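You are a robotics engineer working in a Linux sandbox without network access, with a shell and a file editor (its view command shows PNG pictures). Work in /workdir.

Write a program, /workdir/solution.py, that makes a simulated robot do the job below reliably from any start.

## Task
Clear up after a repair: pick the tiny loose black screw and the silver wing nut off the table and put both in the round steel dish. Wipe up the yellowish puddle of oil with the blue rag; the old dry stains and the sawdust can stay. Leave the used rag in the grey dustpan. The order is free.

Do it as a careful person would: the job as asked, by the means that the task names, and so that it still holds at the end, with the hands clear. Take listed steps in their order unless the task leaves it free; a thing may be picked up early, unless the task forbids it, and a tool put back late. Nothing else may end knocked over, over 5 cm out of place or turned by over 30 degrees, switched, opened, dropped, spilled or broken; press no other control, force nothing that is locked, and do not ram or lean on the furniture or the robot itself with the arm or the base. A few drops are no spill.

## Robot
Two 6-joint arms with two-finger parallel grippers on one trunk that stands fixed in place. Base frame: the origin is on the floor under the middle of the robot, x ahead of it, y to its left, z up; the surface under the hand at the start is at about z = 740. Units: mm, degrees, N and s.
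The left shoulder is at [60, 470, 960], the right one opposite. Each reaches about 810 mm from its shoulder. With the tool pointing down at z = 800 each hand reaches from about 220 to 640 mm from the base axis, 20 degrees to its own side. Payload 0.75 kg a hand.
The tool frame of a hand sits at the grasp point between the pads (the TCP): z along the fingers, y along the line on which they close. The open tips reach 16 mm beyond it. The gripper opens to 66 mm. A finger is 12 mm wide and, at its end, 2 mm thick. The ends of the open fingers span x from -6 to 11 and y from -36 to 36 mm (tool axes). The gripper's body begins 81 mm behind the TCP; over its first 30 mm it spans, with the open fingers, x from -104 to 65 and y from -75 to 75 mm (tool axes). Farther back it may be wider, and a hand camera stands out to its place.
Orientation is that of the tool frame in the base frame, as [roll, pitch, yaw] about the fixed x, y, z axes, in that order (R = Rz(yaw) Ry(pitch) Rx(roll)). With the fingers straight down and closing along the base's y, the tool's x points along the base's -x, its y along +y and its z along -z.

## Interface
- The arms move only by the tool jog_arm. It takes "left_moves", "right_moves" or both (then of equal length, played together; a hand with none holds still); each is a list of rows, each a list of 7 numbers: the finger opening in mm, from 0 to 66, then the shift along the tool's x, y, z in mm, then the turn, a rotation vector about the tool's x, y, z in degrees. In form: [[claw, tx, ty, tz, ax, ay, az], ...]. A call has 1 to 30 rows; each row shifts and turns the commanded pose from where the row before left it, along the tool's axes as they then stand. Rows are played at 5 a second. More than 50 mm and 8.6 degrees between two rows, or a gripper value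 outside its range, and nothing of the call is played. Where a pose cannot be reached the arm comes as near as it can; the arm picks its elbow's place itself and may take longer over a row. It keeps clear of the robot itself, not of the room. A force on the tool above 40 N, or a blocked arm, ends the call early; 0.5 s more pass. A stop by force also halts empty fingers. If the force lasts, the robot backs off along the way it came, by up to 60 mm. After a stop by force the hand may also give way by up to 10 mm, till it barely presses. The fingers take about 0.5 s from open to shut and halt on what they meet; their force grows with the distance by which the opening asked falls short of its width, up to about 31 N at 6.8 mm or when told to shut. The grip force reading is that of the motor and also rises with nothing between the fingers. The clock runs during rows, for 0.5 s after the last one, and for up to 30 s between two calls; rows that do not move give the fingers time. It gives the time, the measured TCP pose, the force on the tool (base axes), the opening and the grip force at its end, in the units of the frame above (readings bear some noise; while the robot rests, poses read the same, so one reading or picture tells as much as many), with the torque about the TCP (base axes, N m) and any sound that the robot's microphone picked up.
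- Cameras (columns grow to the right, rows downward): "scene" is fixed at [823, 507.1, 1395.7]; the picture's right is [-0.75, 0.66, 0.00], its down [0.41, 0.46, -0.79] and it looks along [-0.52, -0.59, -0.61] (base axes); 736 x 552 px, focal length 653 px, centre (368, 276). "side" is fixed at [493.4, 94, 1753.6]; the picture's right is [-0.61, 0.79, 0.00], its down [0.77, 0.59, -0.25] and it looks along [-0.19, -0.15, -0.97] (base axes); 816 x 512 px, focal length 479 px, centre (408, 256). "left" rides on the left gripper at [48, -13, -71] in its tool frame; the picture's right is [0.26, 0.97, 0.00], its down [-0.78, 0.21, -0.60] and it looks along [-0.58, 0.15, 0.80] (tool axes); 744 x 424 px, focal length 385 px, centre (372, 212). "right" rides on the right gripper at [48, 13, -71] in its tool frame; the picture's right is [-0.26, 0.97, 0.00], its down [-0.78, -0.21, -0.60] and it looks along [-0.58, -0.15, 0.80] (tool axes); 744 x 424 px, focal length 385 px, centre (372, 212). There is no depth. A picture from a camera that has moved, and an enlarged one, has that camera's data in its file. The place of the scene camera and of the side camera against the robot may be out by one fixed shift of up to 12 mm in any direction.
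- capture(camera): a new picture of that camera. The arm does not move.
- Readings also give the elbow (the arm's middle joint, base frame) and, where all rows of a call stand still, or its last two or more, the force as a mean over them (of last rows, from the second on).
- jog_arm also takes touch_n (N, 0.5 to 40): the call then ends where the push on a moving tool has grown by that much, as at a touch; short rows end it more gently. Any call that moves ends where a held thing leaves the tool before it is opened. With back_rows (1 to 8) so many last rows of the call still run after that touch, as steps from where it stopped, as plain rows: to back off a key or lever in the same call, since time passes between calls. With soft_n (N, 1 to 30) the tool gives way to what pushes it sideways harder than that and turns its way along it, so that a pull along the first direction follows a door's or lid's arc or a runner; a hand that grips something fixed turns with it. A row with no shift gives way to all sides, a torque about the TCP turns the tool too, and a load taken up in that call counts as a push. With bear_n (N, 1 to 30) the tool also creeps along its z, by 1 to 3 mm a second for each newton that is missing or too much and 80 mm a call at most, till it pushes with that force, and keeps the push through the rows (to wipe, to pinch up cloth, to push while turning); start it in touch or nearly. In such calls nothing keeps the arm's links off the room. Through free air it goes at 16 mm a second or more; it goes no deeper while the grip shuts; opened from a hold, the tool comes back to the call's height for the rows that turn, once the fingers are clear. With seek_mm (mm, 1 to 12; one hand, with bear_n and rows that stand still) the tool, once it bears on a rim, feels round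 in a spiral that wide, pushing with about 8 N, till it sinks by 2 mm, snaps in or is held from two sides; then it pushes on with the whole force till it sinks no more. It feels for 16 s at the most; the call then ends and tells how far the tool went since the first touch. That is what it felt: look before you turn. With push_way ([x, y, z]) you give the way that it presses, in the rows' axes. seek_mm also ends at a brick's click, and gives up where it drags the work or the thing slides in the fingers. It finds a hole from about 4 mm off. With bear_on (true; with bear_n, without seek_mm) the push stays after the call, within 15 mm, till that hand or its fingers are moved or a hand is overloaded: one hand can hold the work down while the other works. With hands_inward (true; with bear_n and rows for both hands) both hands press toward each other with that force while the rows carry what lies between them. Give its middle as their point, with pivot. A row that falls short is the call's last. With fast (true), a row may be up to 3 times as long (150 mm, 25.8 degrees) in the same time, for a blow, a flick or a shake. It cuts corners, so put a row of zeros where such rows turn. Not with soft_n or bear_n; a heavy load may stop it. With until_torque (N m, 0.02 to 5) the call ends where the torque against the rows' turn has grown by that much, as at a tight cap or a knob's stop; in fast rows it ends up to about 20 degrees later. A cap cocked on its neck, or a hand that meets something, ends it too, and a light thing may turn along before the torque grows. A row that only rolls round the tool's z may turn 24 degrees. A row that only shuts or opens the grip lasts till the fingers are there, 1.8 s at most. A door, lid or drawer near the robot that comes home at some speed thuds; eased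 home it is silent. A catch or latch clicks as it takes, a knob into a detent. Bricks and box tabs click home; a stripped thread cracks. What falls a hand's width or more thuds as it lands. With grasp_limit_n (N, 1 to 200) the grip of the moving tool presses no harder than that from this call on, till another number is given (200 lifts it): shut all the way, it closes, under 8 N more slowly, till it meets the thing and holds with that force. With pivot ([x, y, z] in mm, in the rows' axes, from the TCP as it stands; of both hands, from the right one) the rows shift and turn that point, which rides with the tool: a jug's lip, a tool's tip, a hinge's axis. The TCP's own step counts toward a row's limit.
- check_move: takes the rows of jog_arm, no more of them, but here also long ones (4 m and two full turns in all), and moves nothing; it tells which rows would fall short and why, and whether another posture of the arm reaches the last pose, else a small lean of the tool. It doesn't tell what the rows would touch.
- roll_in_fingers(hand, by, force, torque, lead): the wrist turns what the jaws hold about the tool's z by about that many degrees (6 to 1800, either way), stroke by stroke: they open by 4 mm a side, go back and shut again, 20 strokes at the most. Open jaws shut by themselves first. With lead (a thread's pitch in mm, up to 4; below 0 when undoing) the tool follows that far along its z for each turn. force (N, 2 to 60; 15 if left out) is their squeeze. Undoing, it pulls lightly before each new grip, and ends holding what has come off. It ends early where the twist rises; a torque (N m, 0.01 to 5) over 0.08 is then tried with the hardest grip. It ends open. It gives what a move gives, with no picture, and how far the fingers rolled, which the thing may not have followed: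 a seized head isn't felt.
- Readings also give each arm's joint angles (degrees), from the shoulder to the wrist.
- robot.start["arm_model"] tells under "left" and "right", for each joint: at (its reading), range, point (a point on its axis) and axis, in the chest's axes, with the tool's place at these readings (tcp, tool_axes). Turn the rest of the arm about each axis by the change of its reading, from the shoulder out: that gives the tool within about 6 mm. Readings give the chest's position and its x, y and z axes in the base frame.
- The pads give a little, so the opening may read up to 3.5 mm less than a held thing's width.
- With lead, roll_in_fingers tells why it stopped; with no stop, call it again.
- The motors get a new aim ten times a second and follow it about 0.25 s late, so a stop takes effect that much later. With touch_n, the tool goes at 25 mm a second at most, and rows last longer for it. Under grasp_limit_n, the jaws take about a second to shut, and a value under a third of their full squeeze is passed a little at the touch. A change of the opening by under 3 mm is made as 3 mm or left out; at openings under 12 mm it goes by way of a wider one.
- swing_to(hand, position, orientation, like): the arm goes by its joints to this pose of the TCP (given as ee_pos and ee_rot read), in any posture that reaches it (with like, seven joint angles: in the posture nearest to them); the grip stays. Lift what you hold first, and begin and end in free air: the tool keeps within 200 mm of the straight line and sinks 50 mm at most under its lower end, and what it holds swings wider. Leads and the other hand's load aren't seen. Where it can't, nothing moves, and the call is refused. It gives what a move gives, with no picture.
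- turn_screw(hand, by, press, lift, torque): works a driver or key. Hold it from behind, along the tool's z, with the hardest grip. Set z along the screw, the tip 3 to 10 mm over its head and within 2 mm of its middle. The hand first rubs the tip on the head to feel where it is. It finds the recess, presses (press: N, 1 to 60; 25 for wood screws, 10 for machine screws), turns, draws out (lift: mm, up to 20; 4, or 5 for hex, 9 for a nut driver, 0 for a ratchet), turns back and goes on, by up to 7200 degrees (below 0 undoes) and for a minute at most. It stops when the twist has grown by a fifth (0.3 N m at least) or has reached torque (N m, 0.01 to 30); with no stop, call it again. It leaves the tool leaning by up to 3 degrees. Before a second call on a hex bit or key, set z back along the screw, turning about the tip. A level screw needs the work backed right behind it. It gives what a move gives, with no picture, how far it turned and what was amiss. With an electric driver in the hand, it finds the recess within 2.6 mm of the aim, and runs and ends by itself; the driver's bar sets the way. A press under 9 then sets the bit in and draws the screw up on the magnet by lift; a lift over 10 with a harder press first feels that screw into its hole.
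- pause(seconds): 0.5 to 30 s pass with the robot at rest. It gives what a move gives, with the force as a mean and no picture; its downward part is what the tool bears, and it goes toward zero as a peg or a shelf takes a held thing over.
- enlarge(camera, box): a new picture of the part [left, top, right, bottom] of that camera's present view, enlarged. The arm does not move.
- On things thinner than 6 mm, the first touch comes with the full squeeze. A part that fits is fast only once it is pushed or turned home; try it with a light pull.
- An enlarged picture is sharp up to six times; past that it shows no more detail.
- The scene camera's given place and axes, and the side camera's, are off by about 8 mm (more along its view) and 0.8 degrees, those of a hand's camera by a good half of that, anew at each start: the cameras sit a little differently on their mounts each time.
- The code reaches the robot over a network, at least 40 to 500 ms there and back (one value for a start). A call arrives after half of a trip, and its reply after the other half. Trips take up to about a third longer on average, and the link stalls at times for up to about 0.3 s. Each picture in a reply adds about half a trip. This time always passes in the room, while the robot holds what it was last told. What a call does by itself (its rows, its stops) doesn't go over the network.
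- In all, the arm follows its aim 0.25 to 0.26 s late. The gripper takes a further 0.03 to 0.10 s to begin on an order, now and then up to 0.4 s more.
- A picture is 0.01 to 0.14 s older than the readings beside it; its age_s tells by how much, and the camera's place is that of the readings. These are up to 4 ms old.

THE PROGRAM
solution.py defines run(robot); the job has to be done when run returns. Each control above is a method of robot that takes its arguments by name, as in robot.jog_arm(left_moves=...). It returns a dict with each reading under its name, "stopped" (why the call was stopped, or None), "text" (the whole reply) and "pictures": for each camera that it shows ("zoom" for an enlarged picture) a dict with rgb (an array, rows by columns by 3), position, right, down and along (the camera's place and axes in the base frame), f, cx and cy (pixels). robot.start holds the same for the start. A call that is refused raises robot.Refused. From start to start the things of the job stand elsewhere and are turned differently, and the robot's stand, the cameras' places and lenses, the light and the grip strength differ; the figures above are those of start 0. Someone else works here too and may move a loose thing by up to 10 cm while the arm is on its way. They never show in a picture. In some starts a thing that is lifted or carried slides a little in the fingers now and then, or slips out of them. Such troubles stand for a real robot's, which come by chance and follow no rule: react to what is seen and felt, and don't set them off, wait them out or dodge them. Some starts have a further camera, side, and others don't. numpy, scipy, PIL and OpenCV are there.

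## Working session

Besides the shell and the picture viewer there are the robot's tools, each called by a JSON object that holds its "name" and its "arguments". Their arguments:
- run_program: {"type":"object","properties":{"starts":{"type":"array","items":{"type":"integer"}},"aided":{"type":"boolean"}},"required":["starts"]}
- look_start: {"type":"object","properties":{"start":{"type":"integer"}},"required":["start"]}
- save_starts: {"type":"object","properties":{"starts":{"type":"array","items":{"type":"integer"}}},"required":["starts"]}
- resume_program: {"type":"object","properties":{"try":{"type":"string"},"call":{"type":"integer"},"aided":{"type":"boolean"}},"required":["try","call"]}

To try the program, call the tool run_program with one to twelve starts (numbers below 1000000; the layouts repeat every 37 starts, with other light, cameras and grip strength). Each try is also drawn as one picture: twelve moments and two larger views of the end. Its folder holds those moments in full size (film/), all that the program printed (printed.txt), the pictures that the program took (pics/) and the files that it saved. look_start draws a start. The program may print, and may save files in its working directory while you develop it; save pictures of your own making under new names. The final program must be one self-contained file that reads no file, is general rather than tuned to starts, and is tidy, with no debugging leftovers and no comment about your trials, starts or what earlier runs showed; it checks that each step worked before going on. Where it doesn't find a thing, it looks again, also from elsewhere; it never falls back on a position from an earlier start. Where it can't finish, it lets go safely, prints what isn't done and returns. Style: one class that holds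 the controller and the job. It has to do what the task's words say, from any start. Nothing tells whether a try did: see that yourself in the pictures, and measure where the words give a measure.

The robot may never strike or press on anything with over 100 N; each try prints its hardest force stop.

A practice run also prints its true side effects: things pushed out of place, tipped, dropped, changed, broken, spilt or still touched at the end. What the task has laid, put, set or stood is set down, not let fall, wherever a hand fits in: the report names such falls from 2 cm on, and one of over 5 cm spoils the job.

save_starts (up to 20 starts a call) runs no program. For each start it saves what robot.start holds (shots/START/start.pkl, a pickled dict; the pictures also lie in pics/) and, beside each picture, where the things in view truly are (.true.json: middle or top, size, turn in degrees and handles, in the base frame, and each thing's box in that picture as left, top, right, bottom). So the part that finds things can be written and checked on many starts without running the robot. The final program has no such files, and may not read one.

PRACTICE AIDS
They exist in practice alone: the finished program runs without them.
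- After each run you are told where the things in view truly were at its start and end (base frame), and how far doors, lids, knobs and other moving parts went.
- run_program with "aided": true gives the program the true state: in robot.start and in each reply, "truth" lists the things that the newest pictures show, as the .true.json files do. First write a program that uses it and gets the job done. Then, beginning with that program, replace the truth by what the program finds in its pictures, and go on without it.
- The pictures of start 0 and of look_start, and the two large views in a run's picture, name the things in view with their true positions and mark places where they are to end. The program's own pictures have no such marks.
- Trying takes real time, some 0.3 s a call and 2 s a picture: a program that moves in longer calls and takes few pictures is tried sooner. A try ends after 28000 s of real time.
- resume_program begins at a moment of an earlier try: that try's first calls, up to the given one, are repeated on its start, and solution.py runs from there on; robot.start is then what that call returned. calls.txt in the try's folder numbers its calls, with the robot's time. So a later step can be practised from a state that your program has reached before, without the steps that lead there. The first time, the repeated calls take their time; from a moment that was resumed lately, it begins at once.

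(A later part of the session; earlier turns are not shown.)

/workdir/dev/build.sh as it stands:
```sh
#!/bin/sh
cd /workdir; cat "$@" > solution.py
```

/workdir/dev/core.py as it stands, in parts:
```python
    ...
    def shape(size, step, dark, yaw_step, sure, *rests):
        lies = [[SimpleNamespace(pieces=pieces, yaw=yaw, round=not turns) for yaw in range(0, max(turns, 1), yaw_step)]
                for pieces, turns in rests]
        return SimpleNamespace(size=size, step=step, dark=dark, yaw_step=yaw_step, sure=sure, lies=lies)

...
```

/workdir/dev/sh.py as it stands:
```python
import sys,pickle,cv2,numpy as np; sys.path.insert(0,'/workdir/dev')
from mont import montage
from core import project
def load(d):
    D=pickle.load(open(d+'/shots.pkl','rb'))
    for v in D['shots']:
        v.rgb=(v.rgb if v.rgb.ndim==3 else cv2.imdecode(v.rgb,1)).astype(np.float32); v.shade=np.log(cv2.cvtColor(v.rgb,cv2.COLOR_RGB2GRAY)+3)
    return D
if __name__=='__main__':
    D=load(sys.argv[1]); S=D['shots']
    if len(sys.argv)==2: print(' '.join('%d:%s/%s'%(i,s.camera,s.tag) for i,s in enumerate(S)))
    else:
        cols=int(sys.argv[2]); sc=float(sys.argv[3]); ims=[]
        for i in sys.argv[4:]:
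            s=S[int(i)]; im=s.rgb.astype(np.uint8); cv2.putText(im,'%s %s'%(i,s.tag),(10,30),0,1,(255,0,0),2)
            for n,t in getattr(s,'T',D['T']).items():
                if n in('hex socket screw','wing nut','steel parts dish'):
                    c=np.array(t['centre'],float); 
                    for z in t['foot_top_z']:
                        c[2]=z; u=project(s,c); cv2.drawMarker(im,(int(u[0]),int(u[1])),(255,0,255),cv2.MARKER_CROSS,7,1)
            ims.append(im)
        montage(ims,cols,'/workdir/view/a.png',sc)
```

View /workdir/runs/026_start289622/film.png

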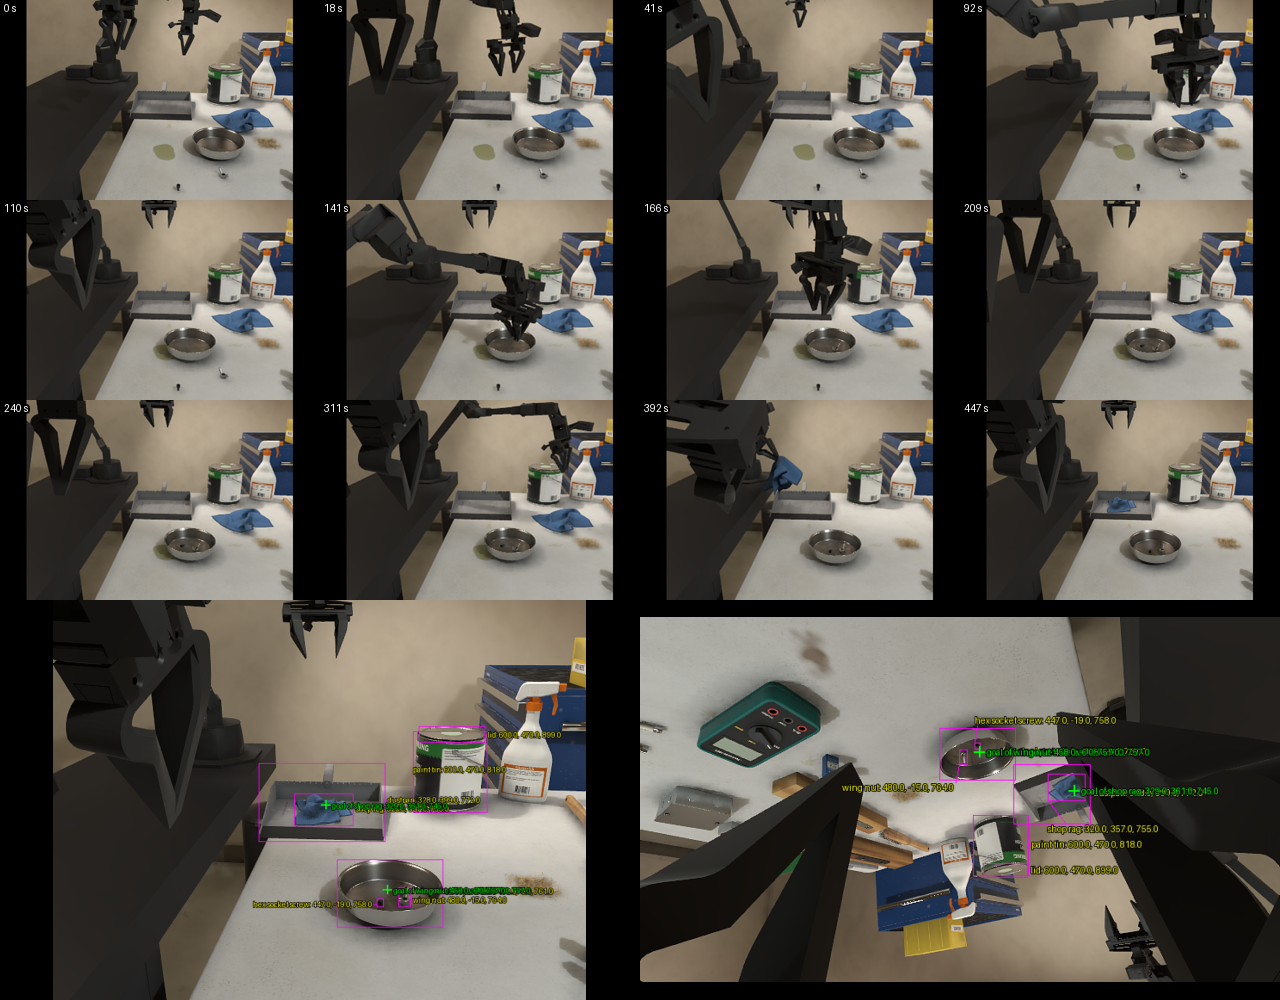

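```bash
cd /workdir; cp dev/core.py dev/core_v5.py; dev/build.sh dev/core.py; python - <<'E'
import ast,re,collections
src=open('solution.py').read(); t=ast.parse(src)
print('maxlen',max(map(len,src.splitlines())))
words=collections.Counter(re.findall(r'[A-Za-z_]\w*',src))
defs=[n.name for n in ast.walk(t) if isinstance(n,(ast.FunctionDef,ast.ClassDef))]
names=[n.id for n in ast.walk(t) if isinstance(n,ast.Name) and isinstance(n.ctx,ast.Store)]
attrs=[n.attr for n in ast.walk(t) if isinstance(n,ast.Attribute) and isinstance(n.ctx,ast.Store)]
print('once:',[w for w in set(defs+names+attrs) if words[w]<2])
print('io:',re.findall(r'open\(|pickle|truth|os\.|imread|imwrite',src))
import random,os
used={int(d.split('start')[1]) for d in os.listdir('runs') if 'start' in d}
random.seed(5); L=list(range(37)); random.shuffle(L)
S=[37*random.randrange(30,26000)+l for l in L]; assert not used&set(S)
print(S); print([s%37 for s in S])
E
md5sum solution.py dev/core.py; free -g | head -2; df -h /workdir | tail -1
```

```text
maxlen 120
once: ['__init__']
io: []
[202195, 202953, 351863, 381373, 242260, 654888, 822926, 759740, 249390, 221366, 838444, 239833, 465754, 363342, 27236, 439018, 504131, 202316, 177771, 320956, 80094, 403465, 366460, 732311, 711763, 5191, 723686, 823033, 859131, 410808, 81161, 376897, 431967, 372184, 584004, 845472, 383965]
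[27, 8, 30, 14, 21, 25, 9, 19, 10, 32, 24, 36, 35, 2, 4, 13, 6, 0, 23, 18, 26, 17, 12, 7, 31, 11, 3, 5, 28, 34, 20, 15, 29, 1, 33, 22, 16]
a4b96b82788040e29dcf767db9098c1e  solution.py
a4b96b82788040e29dcf767db9098c1e  dev/core.py
               total        used        free      shared  buff/cache   available
Mem:               3           0           3           0           0           3
/dev/vda        252G   14G   68G  17% /
```

{"name": "run_program", "arguments": {"starts": [202195,202953,351863,381373,242260,654888,822926,759740]}}

```text
start 202195: the program ran to its end; ended at 384 s after 327 calls; force stops 0; side effects: none; picture: runs/027_start202195/film.png
truly, at the start (base frame, mm): hex socket screw middle [370.0, -259.0, 748.0], turned -24.0 degrees; steel parts dish middle [490.0, 24.0, 761.0], turned 89.0 degrees; wing nut middle [331.0, -119.0, 750.0], turned 38.0 degrees; shop rag middle [597.0, 237.0, 751.0], its own corners [[625.0, 264.0, 741.0], [697.0, 204.0, 741.0], [606.0, 128.0, 765.0], [480.0, 280.0, 741.0]], 54% lying open; dustpan top [330.0, 340.0, 745.0], turned 90.0 degrees; dustpan middle [330.0, 302.0, 772.0], turned 90.0 degrees; lid middle [550.0, 470.0, 899.0], turned -90.0 degrees; paint tin middle [550.0, 470.0, 818.0], turned -90.0 degrees; nine-volt battery middle [650.0, -150.0, 764.0], turned -76.0 degrees; nine-volt battery middle [660.0, -100.0, 764.0], turned -111.0 degrees; multimeter dial middle [636.0, -290.0, 779.0], turned to -60.0 degrees (shut -60.0, open 60.0); multimeter middle [650.0, -290.0, 757.0], turned -90.0 degrees
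truly, at the end (base frame, mm): hex socket screw middle [504.0, -1.0, 758.0], turned -24.0 degrees; steel parts dish middle [490.0, 24.0, 761.0], turned 89.0 degrees; wing nut middle [523.0, 30.0, 764.0], turned 45.0 degrees; shop rag middle [330.0, 344.0, 756.0], its own corners [[334.0, 369.0, 745.0], [377.0, 362.0, 745.0], [296.0, 298.0, 749.0], [263.0, 319.0, 752.0]], 23% lying open; dustpan top [330.0, 340.0, 745.0], turned 90.0 degrees; lid middle [550.0, 470.0, 899.0], turned -90.0 degrees; dustpan middle [330.0, 302.0, 772.0], turned 90.0 degrees; paint tin middle [550.0, 470.0, 818.0], turned -90.0 degrees
truly, parts that move: multimeter dial turns from -60 (shut) to 60 (open) degrees: -60 at the start, -60 to -60 on the way, -60 at the end; degreaser bottle trigger turns from 0 (shut) to 20 (open) degrees: -0 at the start, -0 to -0 on the way, -0 at the end
Done.

start 202953: the program ran to its end; ended at 335 s after 275 calls; force stops 0; side effects: none; picture: runs/027_start202953/film.png
truly, at the start (base frame, mm): hex socket screw middle [423.0, -186.0, 748.0], turned -31.0 degrees; steel parts dish middle [509.0, 13.0, 761.0], turned 99.0 degrees; wing nut middle [460.0, -109.0, 750.0], turned 173.0 degrees; shop rag middle [597.0, 237.0, 751.0], its own corners [[625.0, 264.0, 741.0], [697.0, 204.0, 741.0], [606.0, 129.0, 765.0], [479.0, 280.0, 741.0]], 54% lying open; dustpan top [330.0, 340.0, 745.0], turned 90.0 degrees; dustpan middle [330.0, 302.0, 772.0], turned 90.0 degrees; lid middle [550.0, 470.0, 899.0], turned -90.0 degrees
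truly, at the end (base frame, mm): hex socket screw middle [590.0, -48.0, 758.0], turned -44.0 degrees; steel parts dish middle [582.0, -28.0, 761.0], turned 101.0 degrees; wing nut middle [567.0, -6.0, 764.0], turned -144.0 degrees; shop rag middle [333.0, 339.0, 753.0], its own corners [[320.0, 383.0, 745.0], [397.0, 327.0, 745.0], [264.0, 332.0, 746.0], [270.0, 377.0, 746.0]], 22% lying open; dustpan top [330.0, 340.0, 745.0], turned 90.0 degrees; lid middle [550.0, 470.0, 899.0], turned -90.0 degrees; dustpan middle [330.0, 302.0, 772.0], turned 90.0 degrees; paint tin middle [550.0, 470.0, 818.0], turned -90.0 degrees
truly, parts that move: multimeter dial turns from -60 (shut) to 60 (open) degrees: -60 at the start, -60 to -60 on the way, -60 at the end; degreaser bottle trigger turns from 0 (shut) to 20 (open) degrees: -0 at the start, -0 to -0 on the way, -0 at the end
Done.

start 351863: the program ran to its end; ended at 334 s after 256 calls; force stops 0; side effects: none; picture: runs/027_start351863/film.png
truly, at the start (base frame, mm): hex socket screw middle [309.0, -147.0, 748.0], turned -175.0 degrees; steel parts dish middle [567.0, 29.0, 761.0], turned -164.0 degrees; wing nut middle [370.0, -83.0, 750.0], turned -52.0 degrees; shop rag middle [597.0, 237.0, 751.0], its own corners [[625.0, 264.0, 741.0], [697.0, 204.0, 741.0], [606.0, 129.0, 765.0], [479.0, 280.0, 741.0]], 54% lying open; dustpan top [334.0, 407.0, 745.0], turned -90.0 degrees; lid middle [550.0, 470.0, 899.0], turned -90.0 degrees; paint tin middle [550.0, 470.0, 818.0], turned -90.0 degrees; dustpan middle [334.0, 445.0, 772.0], turned -90.0 degrees; degreaser bottle middle [730.0, 500.0, 875.0], turned 160.0 degrees
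truly, at the end (base frame, mm): hex socket screw middle [543.0, 41.0, 758.0], turned 164.0 degrees; steel parts dish middle [567.0, 29.0, 761.0], turned -164.0 degrees; wing nut middle [580.0, 10.0, 765.0], turned -110.0 degrees; shop rag middle [338.0, 411.0, 756.0], its own corners [[310.0, 452.0, 744.0], [410.0, 442.0, 747.0], [322.0, 376.0, 745.0], [274.0, 441.0, 748.0]], 25% lying open; dustpan top [334.0, 407.0, 745.0], turned -90.0 degrees; lid middle [550.0, 470.0, 899.0], turned -90.0 degrees; dustpan middle [334.0, 445.0, 772.0], turned -90.0 degrees; paint tin middle [550.0, 470.0, 818.0], turned -90.0 degrees
truly, parts that move: multimeter dial turns from -60 (shut) to 60 (open) degrees: -60 at the start, -60 to -60 on the way, -60 at the end; degreaser bottle trigger turns from 0 (shut) to 20 (open) degrees: -0 at the start, -0 to -0 on the way, -0 at the end
Done.

start 381373: the program ran to its end; ended at 280 s after 252 calls; force stops 0; side effects: none; picture: runs/027_start381373/film.png
truly, at the start (base frame, mm): hex socket screw middle [229.0, -139.0, 748.0], turned -20.0 degrees; steel parts dish middle [459.0, -109.0, 761.0], turned -87.0 degrees; wing nut middle [352.0, -78.0, 750.0], turned -138.0 degrees; shop rag middle [597.0, 237.0, 751.0], its own corners [[625.0, 264.0, 741.0], [697.0, 204.0, 741.0], [606.0, 128.0, 765.0], [480.0, 280.0, 741.0]], 54% lying open; dustpan top [320.0, 404.0, 745.0], turned -94.0 degrees; lid middle [550.0, 470.0, 899.0], turned -90.0 degrees; dustpan middle [323.0, 442.0, 772.0], turned -94.0 degrees; paint tin middle [550.0, 470.0, 818.0], turned -90.0 degrees; nine-volt battery middle [650.0, -150.0, 764.0], turned -76.0 degrees; nine-volt battery middle [660.0, -100.0, 764.0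], turned -111.0 degrees; multimeter dial middle [636.0, -290.0, 779.0], turned to -60.0 degrees (shut -60.0, open 60.0)
truly, at the end (base frame, mm): hex socket screw middle [438.0, -98.0, 758.0], turned -20.0 degrees; steel parts dish middle [459.0, -109.0, 761.0], turned -87.0 degrees; wing nut middle [473.0, -126.0, 764.0], turned -140.0 degrees; shop rag middle [319.0, 395.0, 758.0], its own corners [[297.0, 381.0, 745.0], [317.0, 460.0, 746.0], [318.0, 356.0, 745.0], [289.0, 447.0, 744.0]], 17% lying open; dustpan top [320.0, 404.0, 745.0], turned -94.0 degrees; lid middle [550.0, 470.0, 899.0], turned -90.0 degrees; dustpan middle [323.0, 442.0, 772.0], turned -94.0 degrees; paint tin middle [550.0, 470.0, 818.0], turned -90.0 degrees
truly, parts that move: multimeter dial turns from -60 (shut) to 60 (open) degrees: -60 at the start, -60 to -60 on the way, -60 at the end; degreaser bottle trigger turns from 0 (shut) to 20 (open) degrees: -0 at the start, -0 to -0 on the way, -0 at the end
Done.

start 242260: the program ran to its end; ended at 462 s after 309 calls; force stops 0; side effects: none; picture: runs/027_start242260/film.png
truly, at the start (base frame, mm): steel parts dish middle [536.0, -94.0, 761.0], turned -91.0 degrees; wing nut middle [426.0, -43.0, 750.0], turned -145.0 degrees; shop rag middle [597.0, 187.0, 751.0], its own corners [[625.0, 214.0, 741.0], [697.0, 154.0, 741.0], [606.0, 78.0, 765.0], [479.0, 230.0, 741.0]], 54% lying open; dustpan top [330.0, 290.0, 745.0], turned 90.0 degrees; dustpan middle [330.0, 252.0, 772.0], turned 90.0 degrees; lid middle [550.0, 420.0, 899.0], turned -90.0 degrees; nine-volt battery middle [650.0, -200.0, 764.0], turned -76.0 degrees; nine-volt battery middle [660.0, -150.0, 764.0], turned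 -111.0 degrees; paint tin middle [550.0, 420.0, 818.0], turned -90.0 degrees; multimeter dial middle [636.0, -340.0, 779.0], turned to -60.0 degrees (shut -60.0, open 60.0)
truly, at the end (base frame, mm): hex socket screw middle [452.0, -150.0, 758.0], turned -82.0 degrees; steel parts dish middle [470.0, -164.0, 761.0], turned -93.0 degrees; wing nut middle [483.0, -184.0, 764.0], turned -144.0 degrees; shop rag middle [336.0, 298.0, 755.0], its own corners [[337.0, 344.0, 746.0], [413.0, 303.0, 746.0], [274.0, 274.0, 746.0], [294.0, 358.0, 746.0]], 27% lying open; dustpan top [330.0, 290.0, 745.0], turned 90.0 degrees; lid middle [550.0, 420.0, 899.0], turned -90.0 degrees; paint tin middle [550.0, 420.0, 818.0], turned -90.0 degrees; dustpan middle [330.0, 252.0, 772.0], turned 90.0 degrees
truly, parts that move: multimeter dial turns from -60 (shut) to 60 (open) degrees: -60 at the start, -60 to -60 on the way, -60 at the end; degreaser bottle trigger turns from 0 (shut) to 20 (open) degrees: -0 at the start, -0 to -0 on the way, -0 at the end
Done.

start 654888: the program ran to its end; ended at 373 s after 311 calls; force stops 0; side effects: none; picture: runs/027_start654888/film.png
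truly, at the start (base frame, mm): hex socket screw middle [332.0, -261.0, 748.0], turned -53.0 degrees; steel parts dish middle [551.0, 18.0, 761.0], turned 14.0 degrees; wing nut middle [510.0, -125.0, 750.0], turned 140.0 degrees; shop rag middle [647.0, 237.0, 751.0], its own corners [[675.0, 264.0, 741.0], [747.0, 204.0, 741.0], [656.0, 128.0, 765.0], [530.0, 280.0, 741.0]], 54% lying open; dustpan top [342.0, 341.0, 745.0], turned 96.0 degrees; dustpan middle [346.0, 303.0, 772.0], turned 96.0 degrees; lid middle [600.0, 470.0, 899.0], turned -90.0 degrees
truly, at the end (base frame, mm): hex socket screw middle [538.0, 26.0, 758.0], turned -36.0 degrees; steel parts dish middle [551.0, 18.0, 761.0], turned 13.0 degrees; wing nut middle [577.0, 5.0, 764.0], turned -118.0 degrees; shop rag middle [344.0, 348.0, 758.0], its own corners [[322.0, 380.0, 745.0], [389.0, 324.0, 744.0], [327.0, 288.0, 744.0], [258.0, 371.0, 747.0]], 23% lying open; dustpan top [342.0, 341.0, 745.0], turned 96.0 degrees; lid middle [600.0, 470.0, 899.0], turned -90.0 degrees; dustpan middle [346.0, 303.0, 772.0], turned 96.0 degrees; paint tin middle [600.0, 470.0, 818.0], turned -90.0 degrees
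truly, parts that move: multimeter dial turns from -60 (shut) to 60 (open) degrees: -60 at the start, -60 to -60 on the way, -60 at the end; degreaser bottle trigger turns from 0 (shut) to 20 (open) degrees: -0 at the start, -0 to -0 on the way, -0 at the end
Done.

start 822926: the program ran to its end; ended at 445 s after 403 calls; force stops 0; side effects: none; picture: runs/027_start822926/film.png
truly, at the start (base frame, mm): hex socket screw middle [472.0, -167.0, 748.0], turned -46.0 degrees; steel parts dish middle [642.0, 76.0, 761.0], turned 90.0 degrees; wing nut middle [575.0, -72.0, 750.0], turned -179.0 degrees; shop rag middle [647.0, 287.0, 751.0], its own corners [[675.0, 314.0, 741.0], [747.0, 254.0, 741.0], [656.0, 178.0, 765.0], [530.0, 330.0, 741.0]], 54% lying open; dustpan top [331.0, 412.0, 745.0], turned -101.0 degrees; dustpan middle [338.0, 449.0, 772.0], turned -101.0 degrees; lid middle [600.0, 520.0, 899.0], turned -90.0 degrees
truly, at the end (base frame, mm): hex socket screw middle [636.0, 52.0, 758.0], turned 51.0 degrees; steel parts dish middle [642.0, 75.0, 761.0], turned 91.0 degrees; wing nut middle [668.0, 89.0, 764.0], turned -48.0 degrees; shop rag middle [336.0, 418.0, 755.0], its own corners [[321.0, 464.0, 744.0], [407.0, 404.0, 746.0], [276.0, 364.0, 748.0], [247.0, 439.0, 746.0]], 25% lying open; dustpan top [331.0, 412.0, 745.0], turned -101.0 degrees; dustpan middle [338.0, 449.0, 772.0], turned -101.0 degrees; lid middle [600.0, 520.0, 899.0], turned -90.0 degrees; paint tin middle [600.0, 520.0, 818.0], turned -90.0 degrees
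truly, parts that move: multimeter dial turns from -60 (shut) to 60 (open) degrees: -60 at the start, -60 to -60 on the way, -60 at the end; degreaser bottle trigger turns from 0 (shut) to 20 (open) degrees: -0 at the start, -0 to -0 on the way, -0 at the end
Done.

start 759740: the program ran to its end; ended at 324 s after 334 calls; force stops 0; side effects: none; picture: runs/027_start759740/film.png
truly, at the start (base frame, mm): hex socket screw middle [423.0, -202.0, 748.0], turned -156.0 degrees; steel parts dish middle [470.0, -11.0, 761.0], turned -3.0 degrees; wing nut middle [280.0, -159.0, 750.0], turned -40.0 degrees; shop rag middle [597.0, 187.0, 751.0], its own corners [[625.0, 214.0, 741.0], [697.0, 154.0, 741.0], [606.0, 78.0, 765.0], [479.0, 230.0, 741.0]], 54% lying open; dustpan top [330.0, 290.0, 745.0], turned 90.0 degrees; dustpan middle [330.0, 252.0, 772.0], turned 90.0 degrees; lid middle [550.0, 420.0, 899.0], turned -90.0 degrees; paint tin middle [550.0, 420.0, 818.0], turned -90.0 degrees; nine-volt battery middle [650.0, -200.0, 764.0], turned -76.0 degrees; nine-volt battery middle [660.0, -150.0, 764.0], turned -111.0 degrees; multimeter dial middle [636.0, -340.0, 779.0], turned to -60.0 degrees (shut -60.0, open 60.0)
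truly, at the end (base frame, mm): hex socket screw middle [452.0, 0.0, 758.0], turned 134.0 degrees; steel parts dish middle [470.0, -11.0, 761.0], turned -3.0 degrees; wing nut middle [492.0, -29.0, 764.0], turned -135.0 degrees; shop rag middle [327.0, 293.0, 754.0], its own corners [[317.0, 340.0, 746.0], [376.0, 280.0, 746.0], [236.0, 244.0, 746.0], [304.0, 363.0, 746.0]], 29% lying open; dustpan top [330.0, 290.0, 745.0], turned 90.0 degrees; lid middle [550.0, 420.0, 899.0], turned -90.0 degrees; paint tin middle [550.0, 420.0, 818.0], turned -90.0 degrees; dustpan middle [330.0, 252.0, 772.0], turned 90.0 degrees
truly, parts that move: multimeter dial turns from -60 (shut) to 60 (open) degrees: -60 at the start, -60 to -60 on the way, -60 at the end; degreaser bottle trigger turns from 0 (shut) to 20 (open) degrees: -0 at the start, -0 to -0 on the way, -0 at the end
Done.
```

```bash
cd /workdir; ls runs/027_start202195 runs/027_start202195/film; ls runs/027_start202195/pics | tail -30; tail -25 runs/027_start202195/calls.txt | cut -c1-200; cat dev/oil.py
```

```text
runs/027_start202195:
calls.txt
film
film.png
pics
printed.txt
solution.py

runs/027_start202195/film:
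00_0s.png
01_16s.png
02_42s.png
03_94s.png
04_111s.png
05_131s.png
06_164s.png
07_193s.png
08_227s.png
09_268s.png
10_335s.png
11_384s.png
343_zoom.json
343_zoom.png
344_zoom.json
344_zoom.png
345_zoom.json
345_zoom.png
348_zoom.json
348_zoom.png
349_zoom.json
349_zoom.png
350_zoom.json
350_zoom.png
351_zoom.json
351_zoom.png
353_zoom.json
353_zoom.png
354_zoom.json
354_zoom.png
355_zoom.json
355_zoom.png
356_zoom.json
356_zoom.png
358_zoom.json
358_zoom.png
359_zoom.json
359_zoom.png
360_zoom.json
360_zoom.png
361_zoom.json
361_zoom.png
303 369.4 s enlarge
304 369.7 s enlarge
305 370.1 s enlarge
306 371.9 s jog_arm
307 373.2 s jog_arm
308 373.5 s enlarge
309 373.8 s enlarge
310 374.1 s enlarge
311 374.5 s enlarge
312 376.0 s jog_arm
313 377.4 s jog_arm
314 377.6 s enlarge
315 377.9 s enlarge
316 378.3 s enlarge
317 378.6 s enlarge
318 379.7 s jog_arm
319 379.9 s enlarge
320 380.2 s enlarge
321 380.6 s enlarge
322 380.9 s enlarge
323 382.6 s jog_arm
324 382.8 s enlarge
325 383.2 s enlarge
326 383.5 s enlarge
327 383.9 s enlarge
import sys,re; sys.path.insert(0,'/workdir/dev')
from sh import *
import core as C
rows=[]
for d in sys.argv[1:]:
    D=load(d); S=D['shots']; L=open(d+'/log.txt').read()
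    i=int(re.findall(r'oil v(\d+)',L)[-1]); g=C.plane_grid(C.square(D['puddle'].mean(0),80),0.8,740)
    ims=[]
    for v in [S[1]]+S[i:i+4]:
        im=C.sample(v.rgb,C.project(v,g))/np.exp(v.white)
        ims.append(np.clip((im/np.median(im[im.sum(2)>0].mean(1)) -0.55)*380,0,255).astype(np.uint8))
    while len(ims)<5: ims.append(0*ims[0])
    m=C.colour_maps(S[i:i+4],g)[1]; ims.append(np.dstack([np.clip(m*1500,0,255).astype(np.uint8)]*3))
    r=np.hstack(ims); cv2.putText(r,d[-8:],(5,15),0,.5,(255,0,0),1); rows.append(r)
cv2.imwrite('/workdir/view/a.png',np.vstack(rows)[...,::-1])
```

```bash
cd /workdir; cat > dev/ends.py <<'E'
import sys,glob,cv2,numpy as np
ims=[]
for d in sys.argv[2:]:
    fs=sorted(glob.glob(d+'/film/*.png')); pair=[]
    for f in (fs[0],fs[-1]):
        im=cv2.imread(f); h,w=im.shape[:2]; im=im[int(h*.33):,int(w*.12):]; im=cv2.resize(im,(700,400),interpolation=cv2.INTER_CUBIC); pair.append(im)
    r=np.hstack(pair); cv2.putText(r,d.split('/')[-1],(5,20),0,.7,(0,255,255),2); ims.append(r)
cv2.imwrite(sys.argv[1],np.vstack(ims))
E
python dev/ends.py view/a.png runs/027_start{202195,202953,351863,381373}; python dev/ends.py view/b.png runs/027_start{242260,654888,822926,759740}; python -c "
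import cv2,glob;print(cv2.imread(glob.glob('runs/027_start202195/film/00*')[0]).shape)"
```

```text
(400, 640, 3)
```

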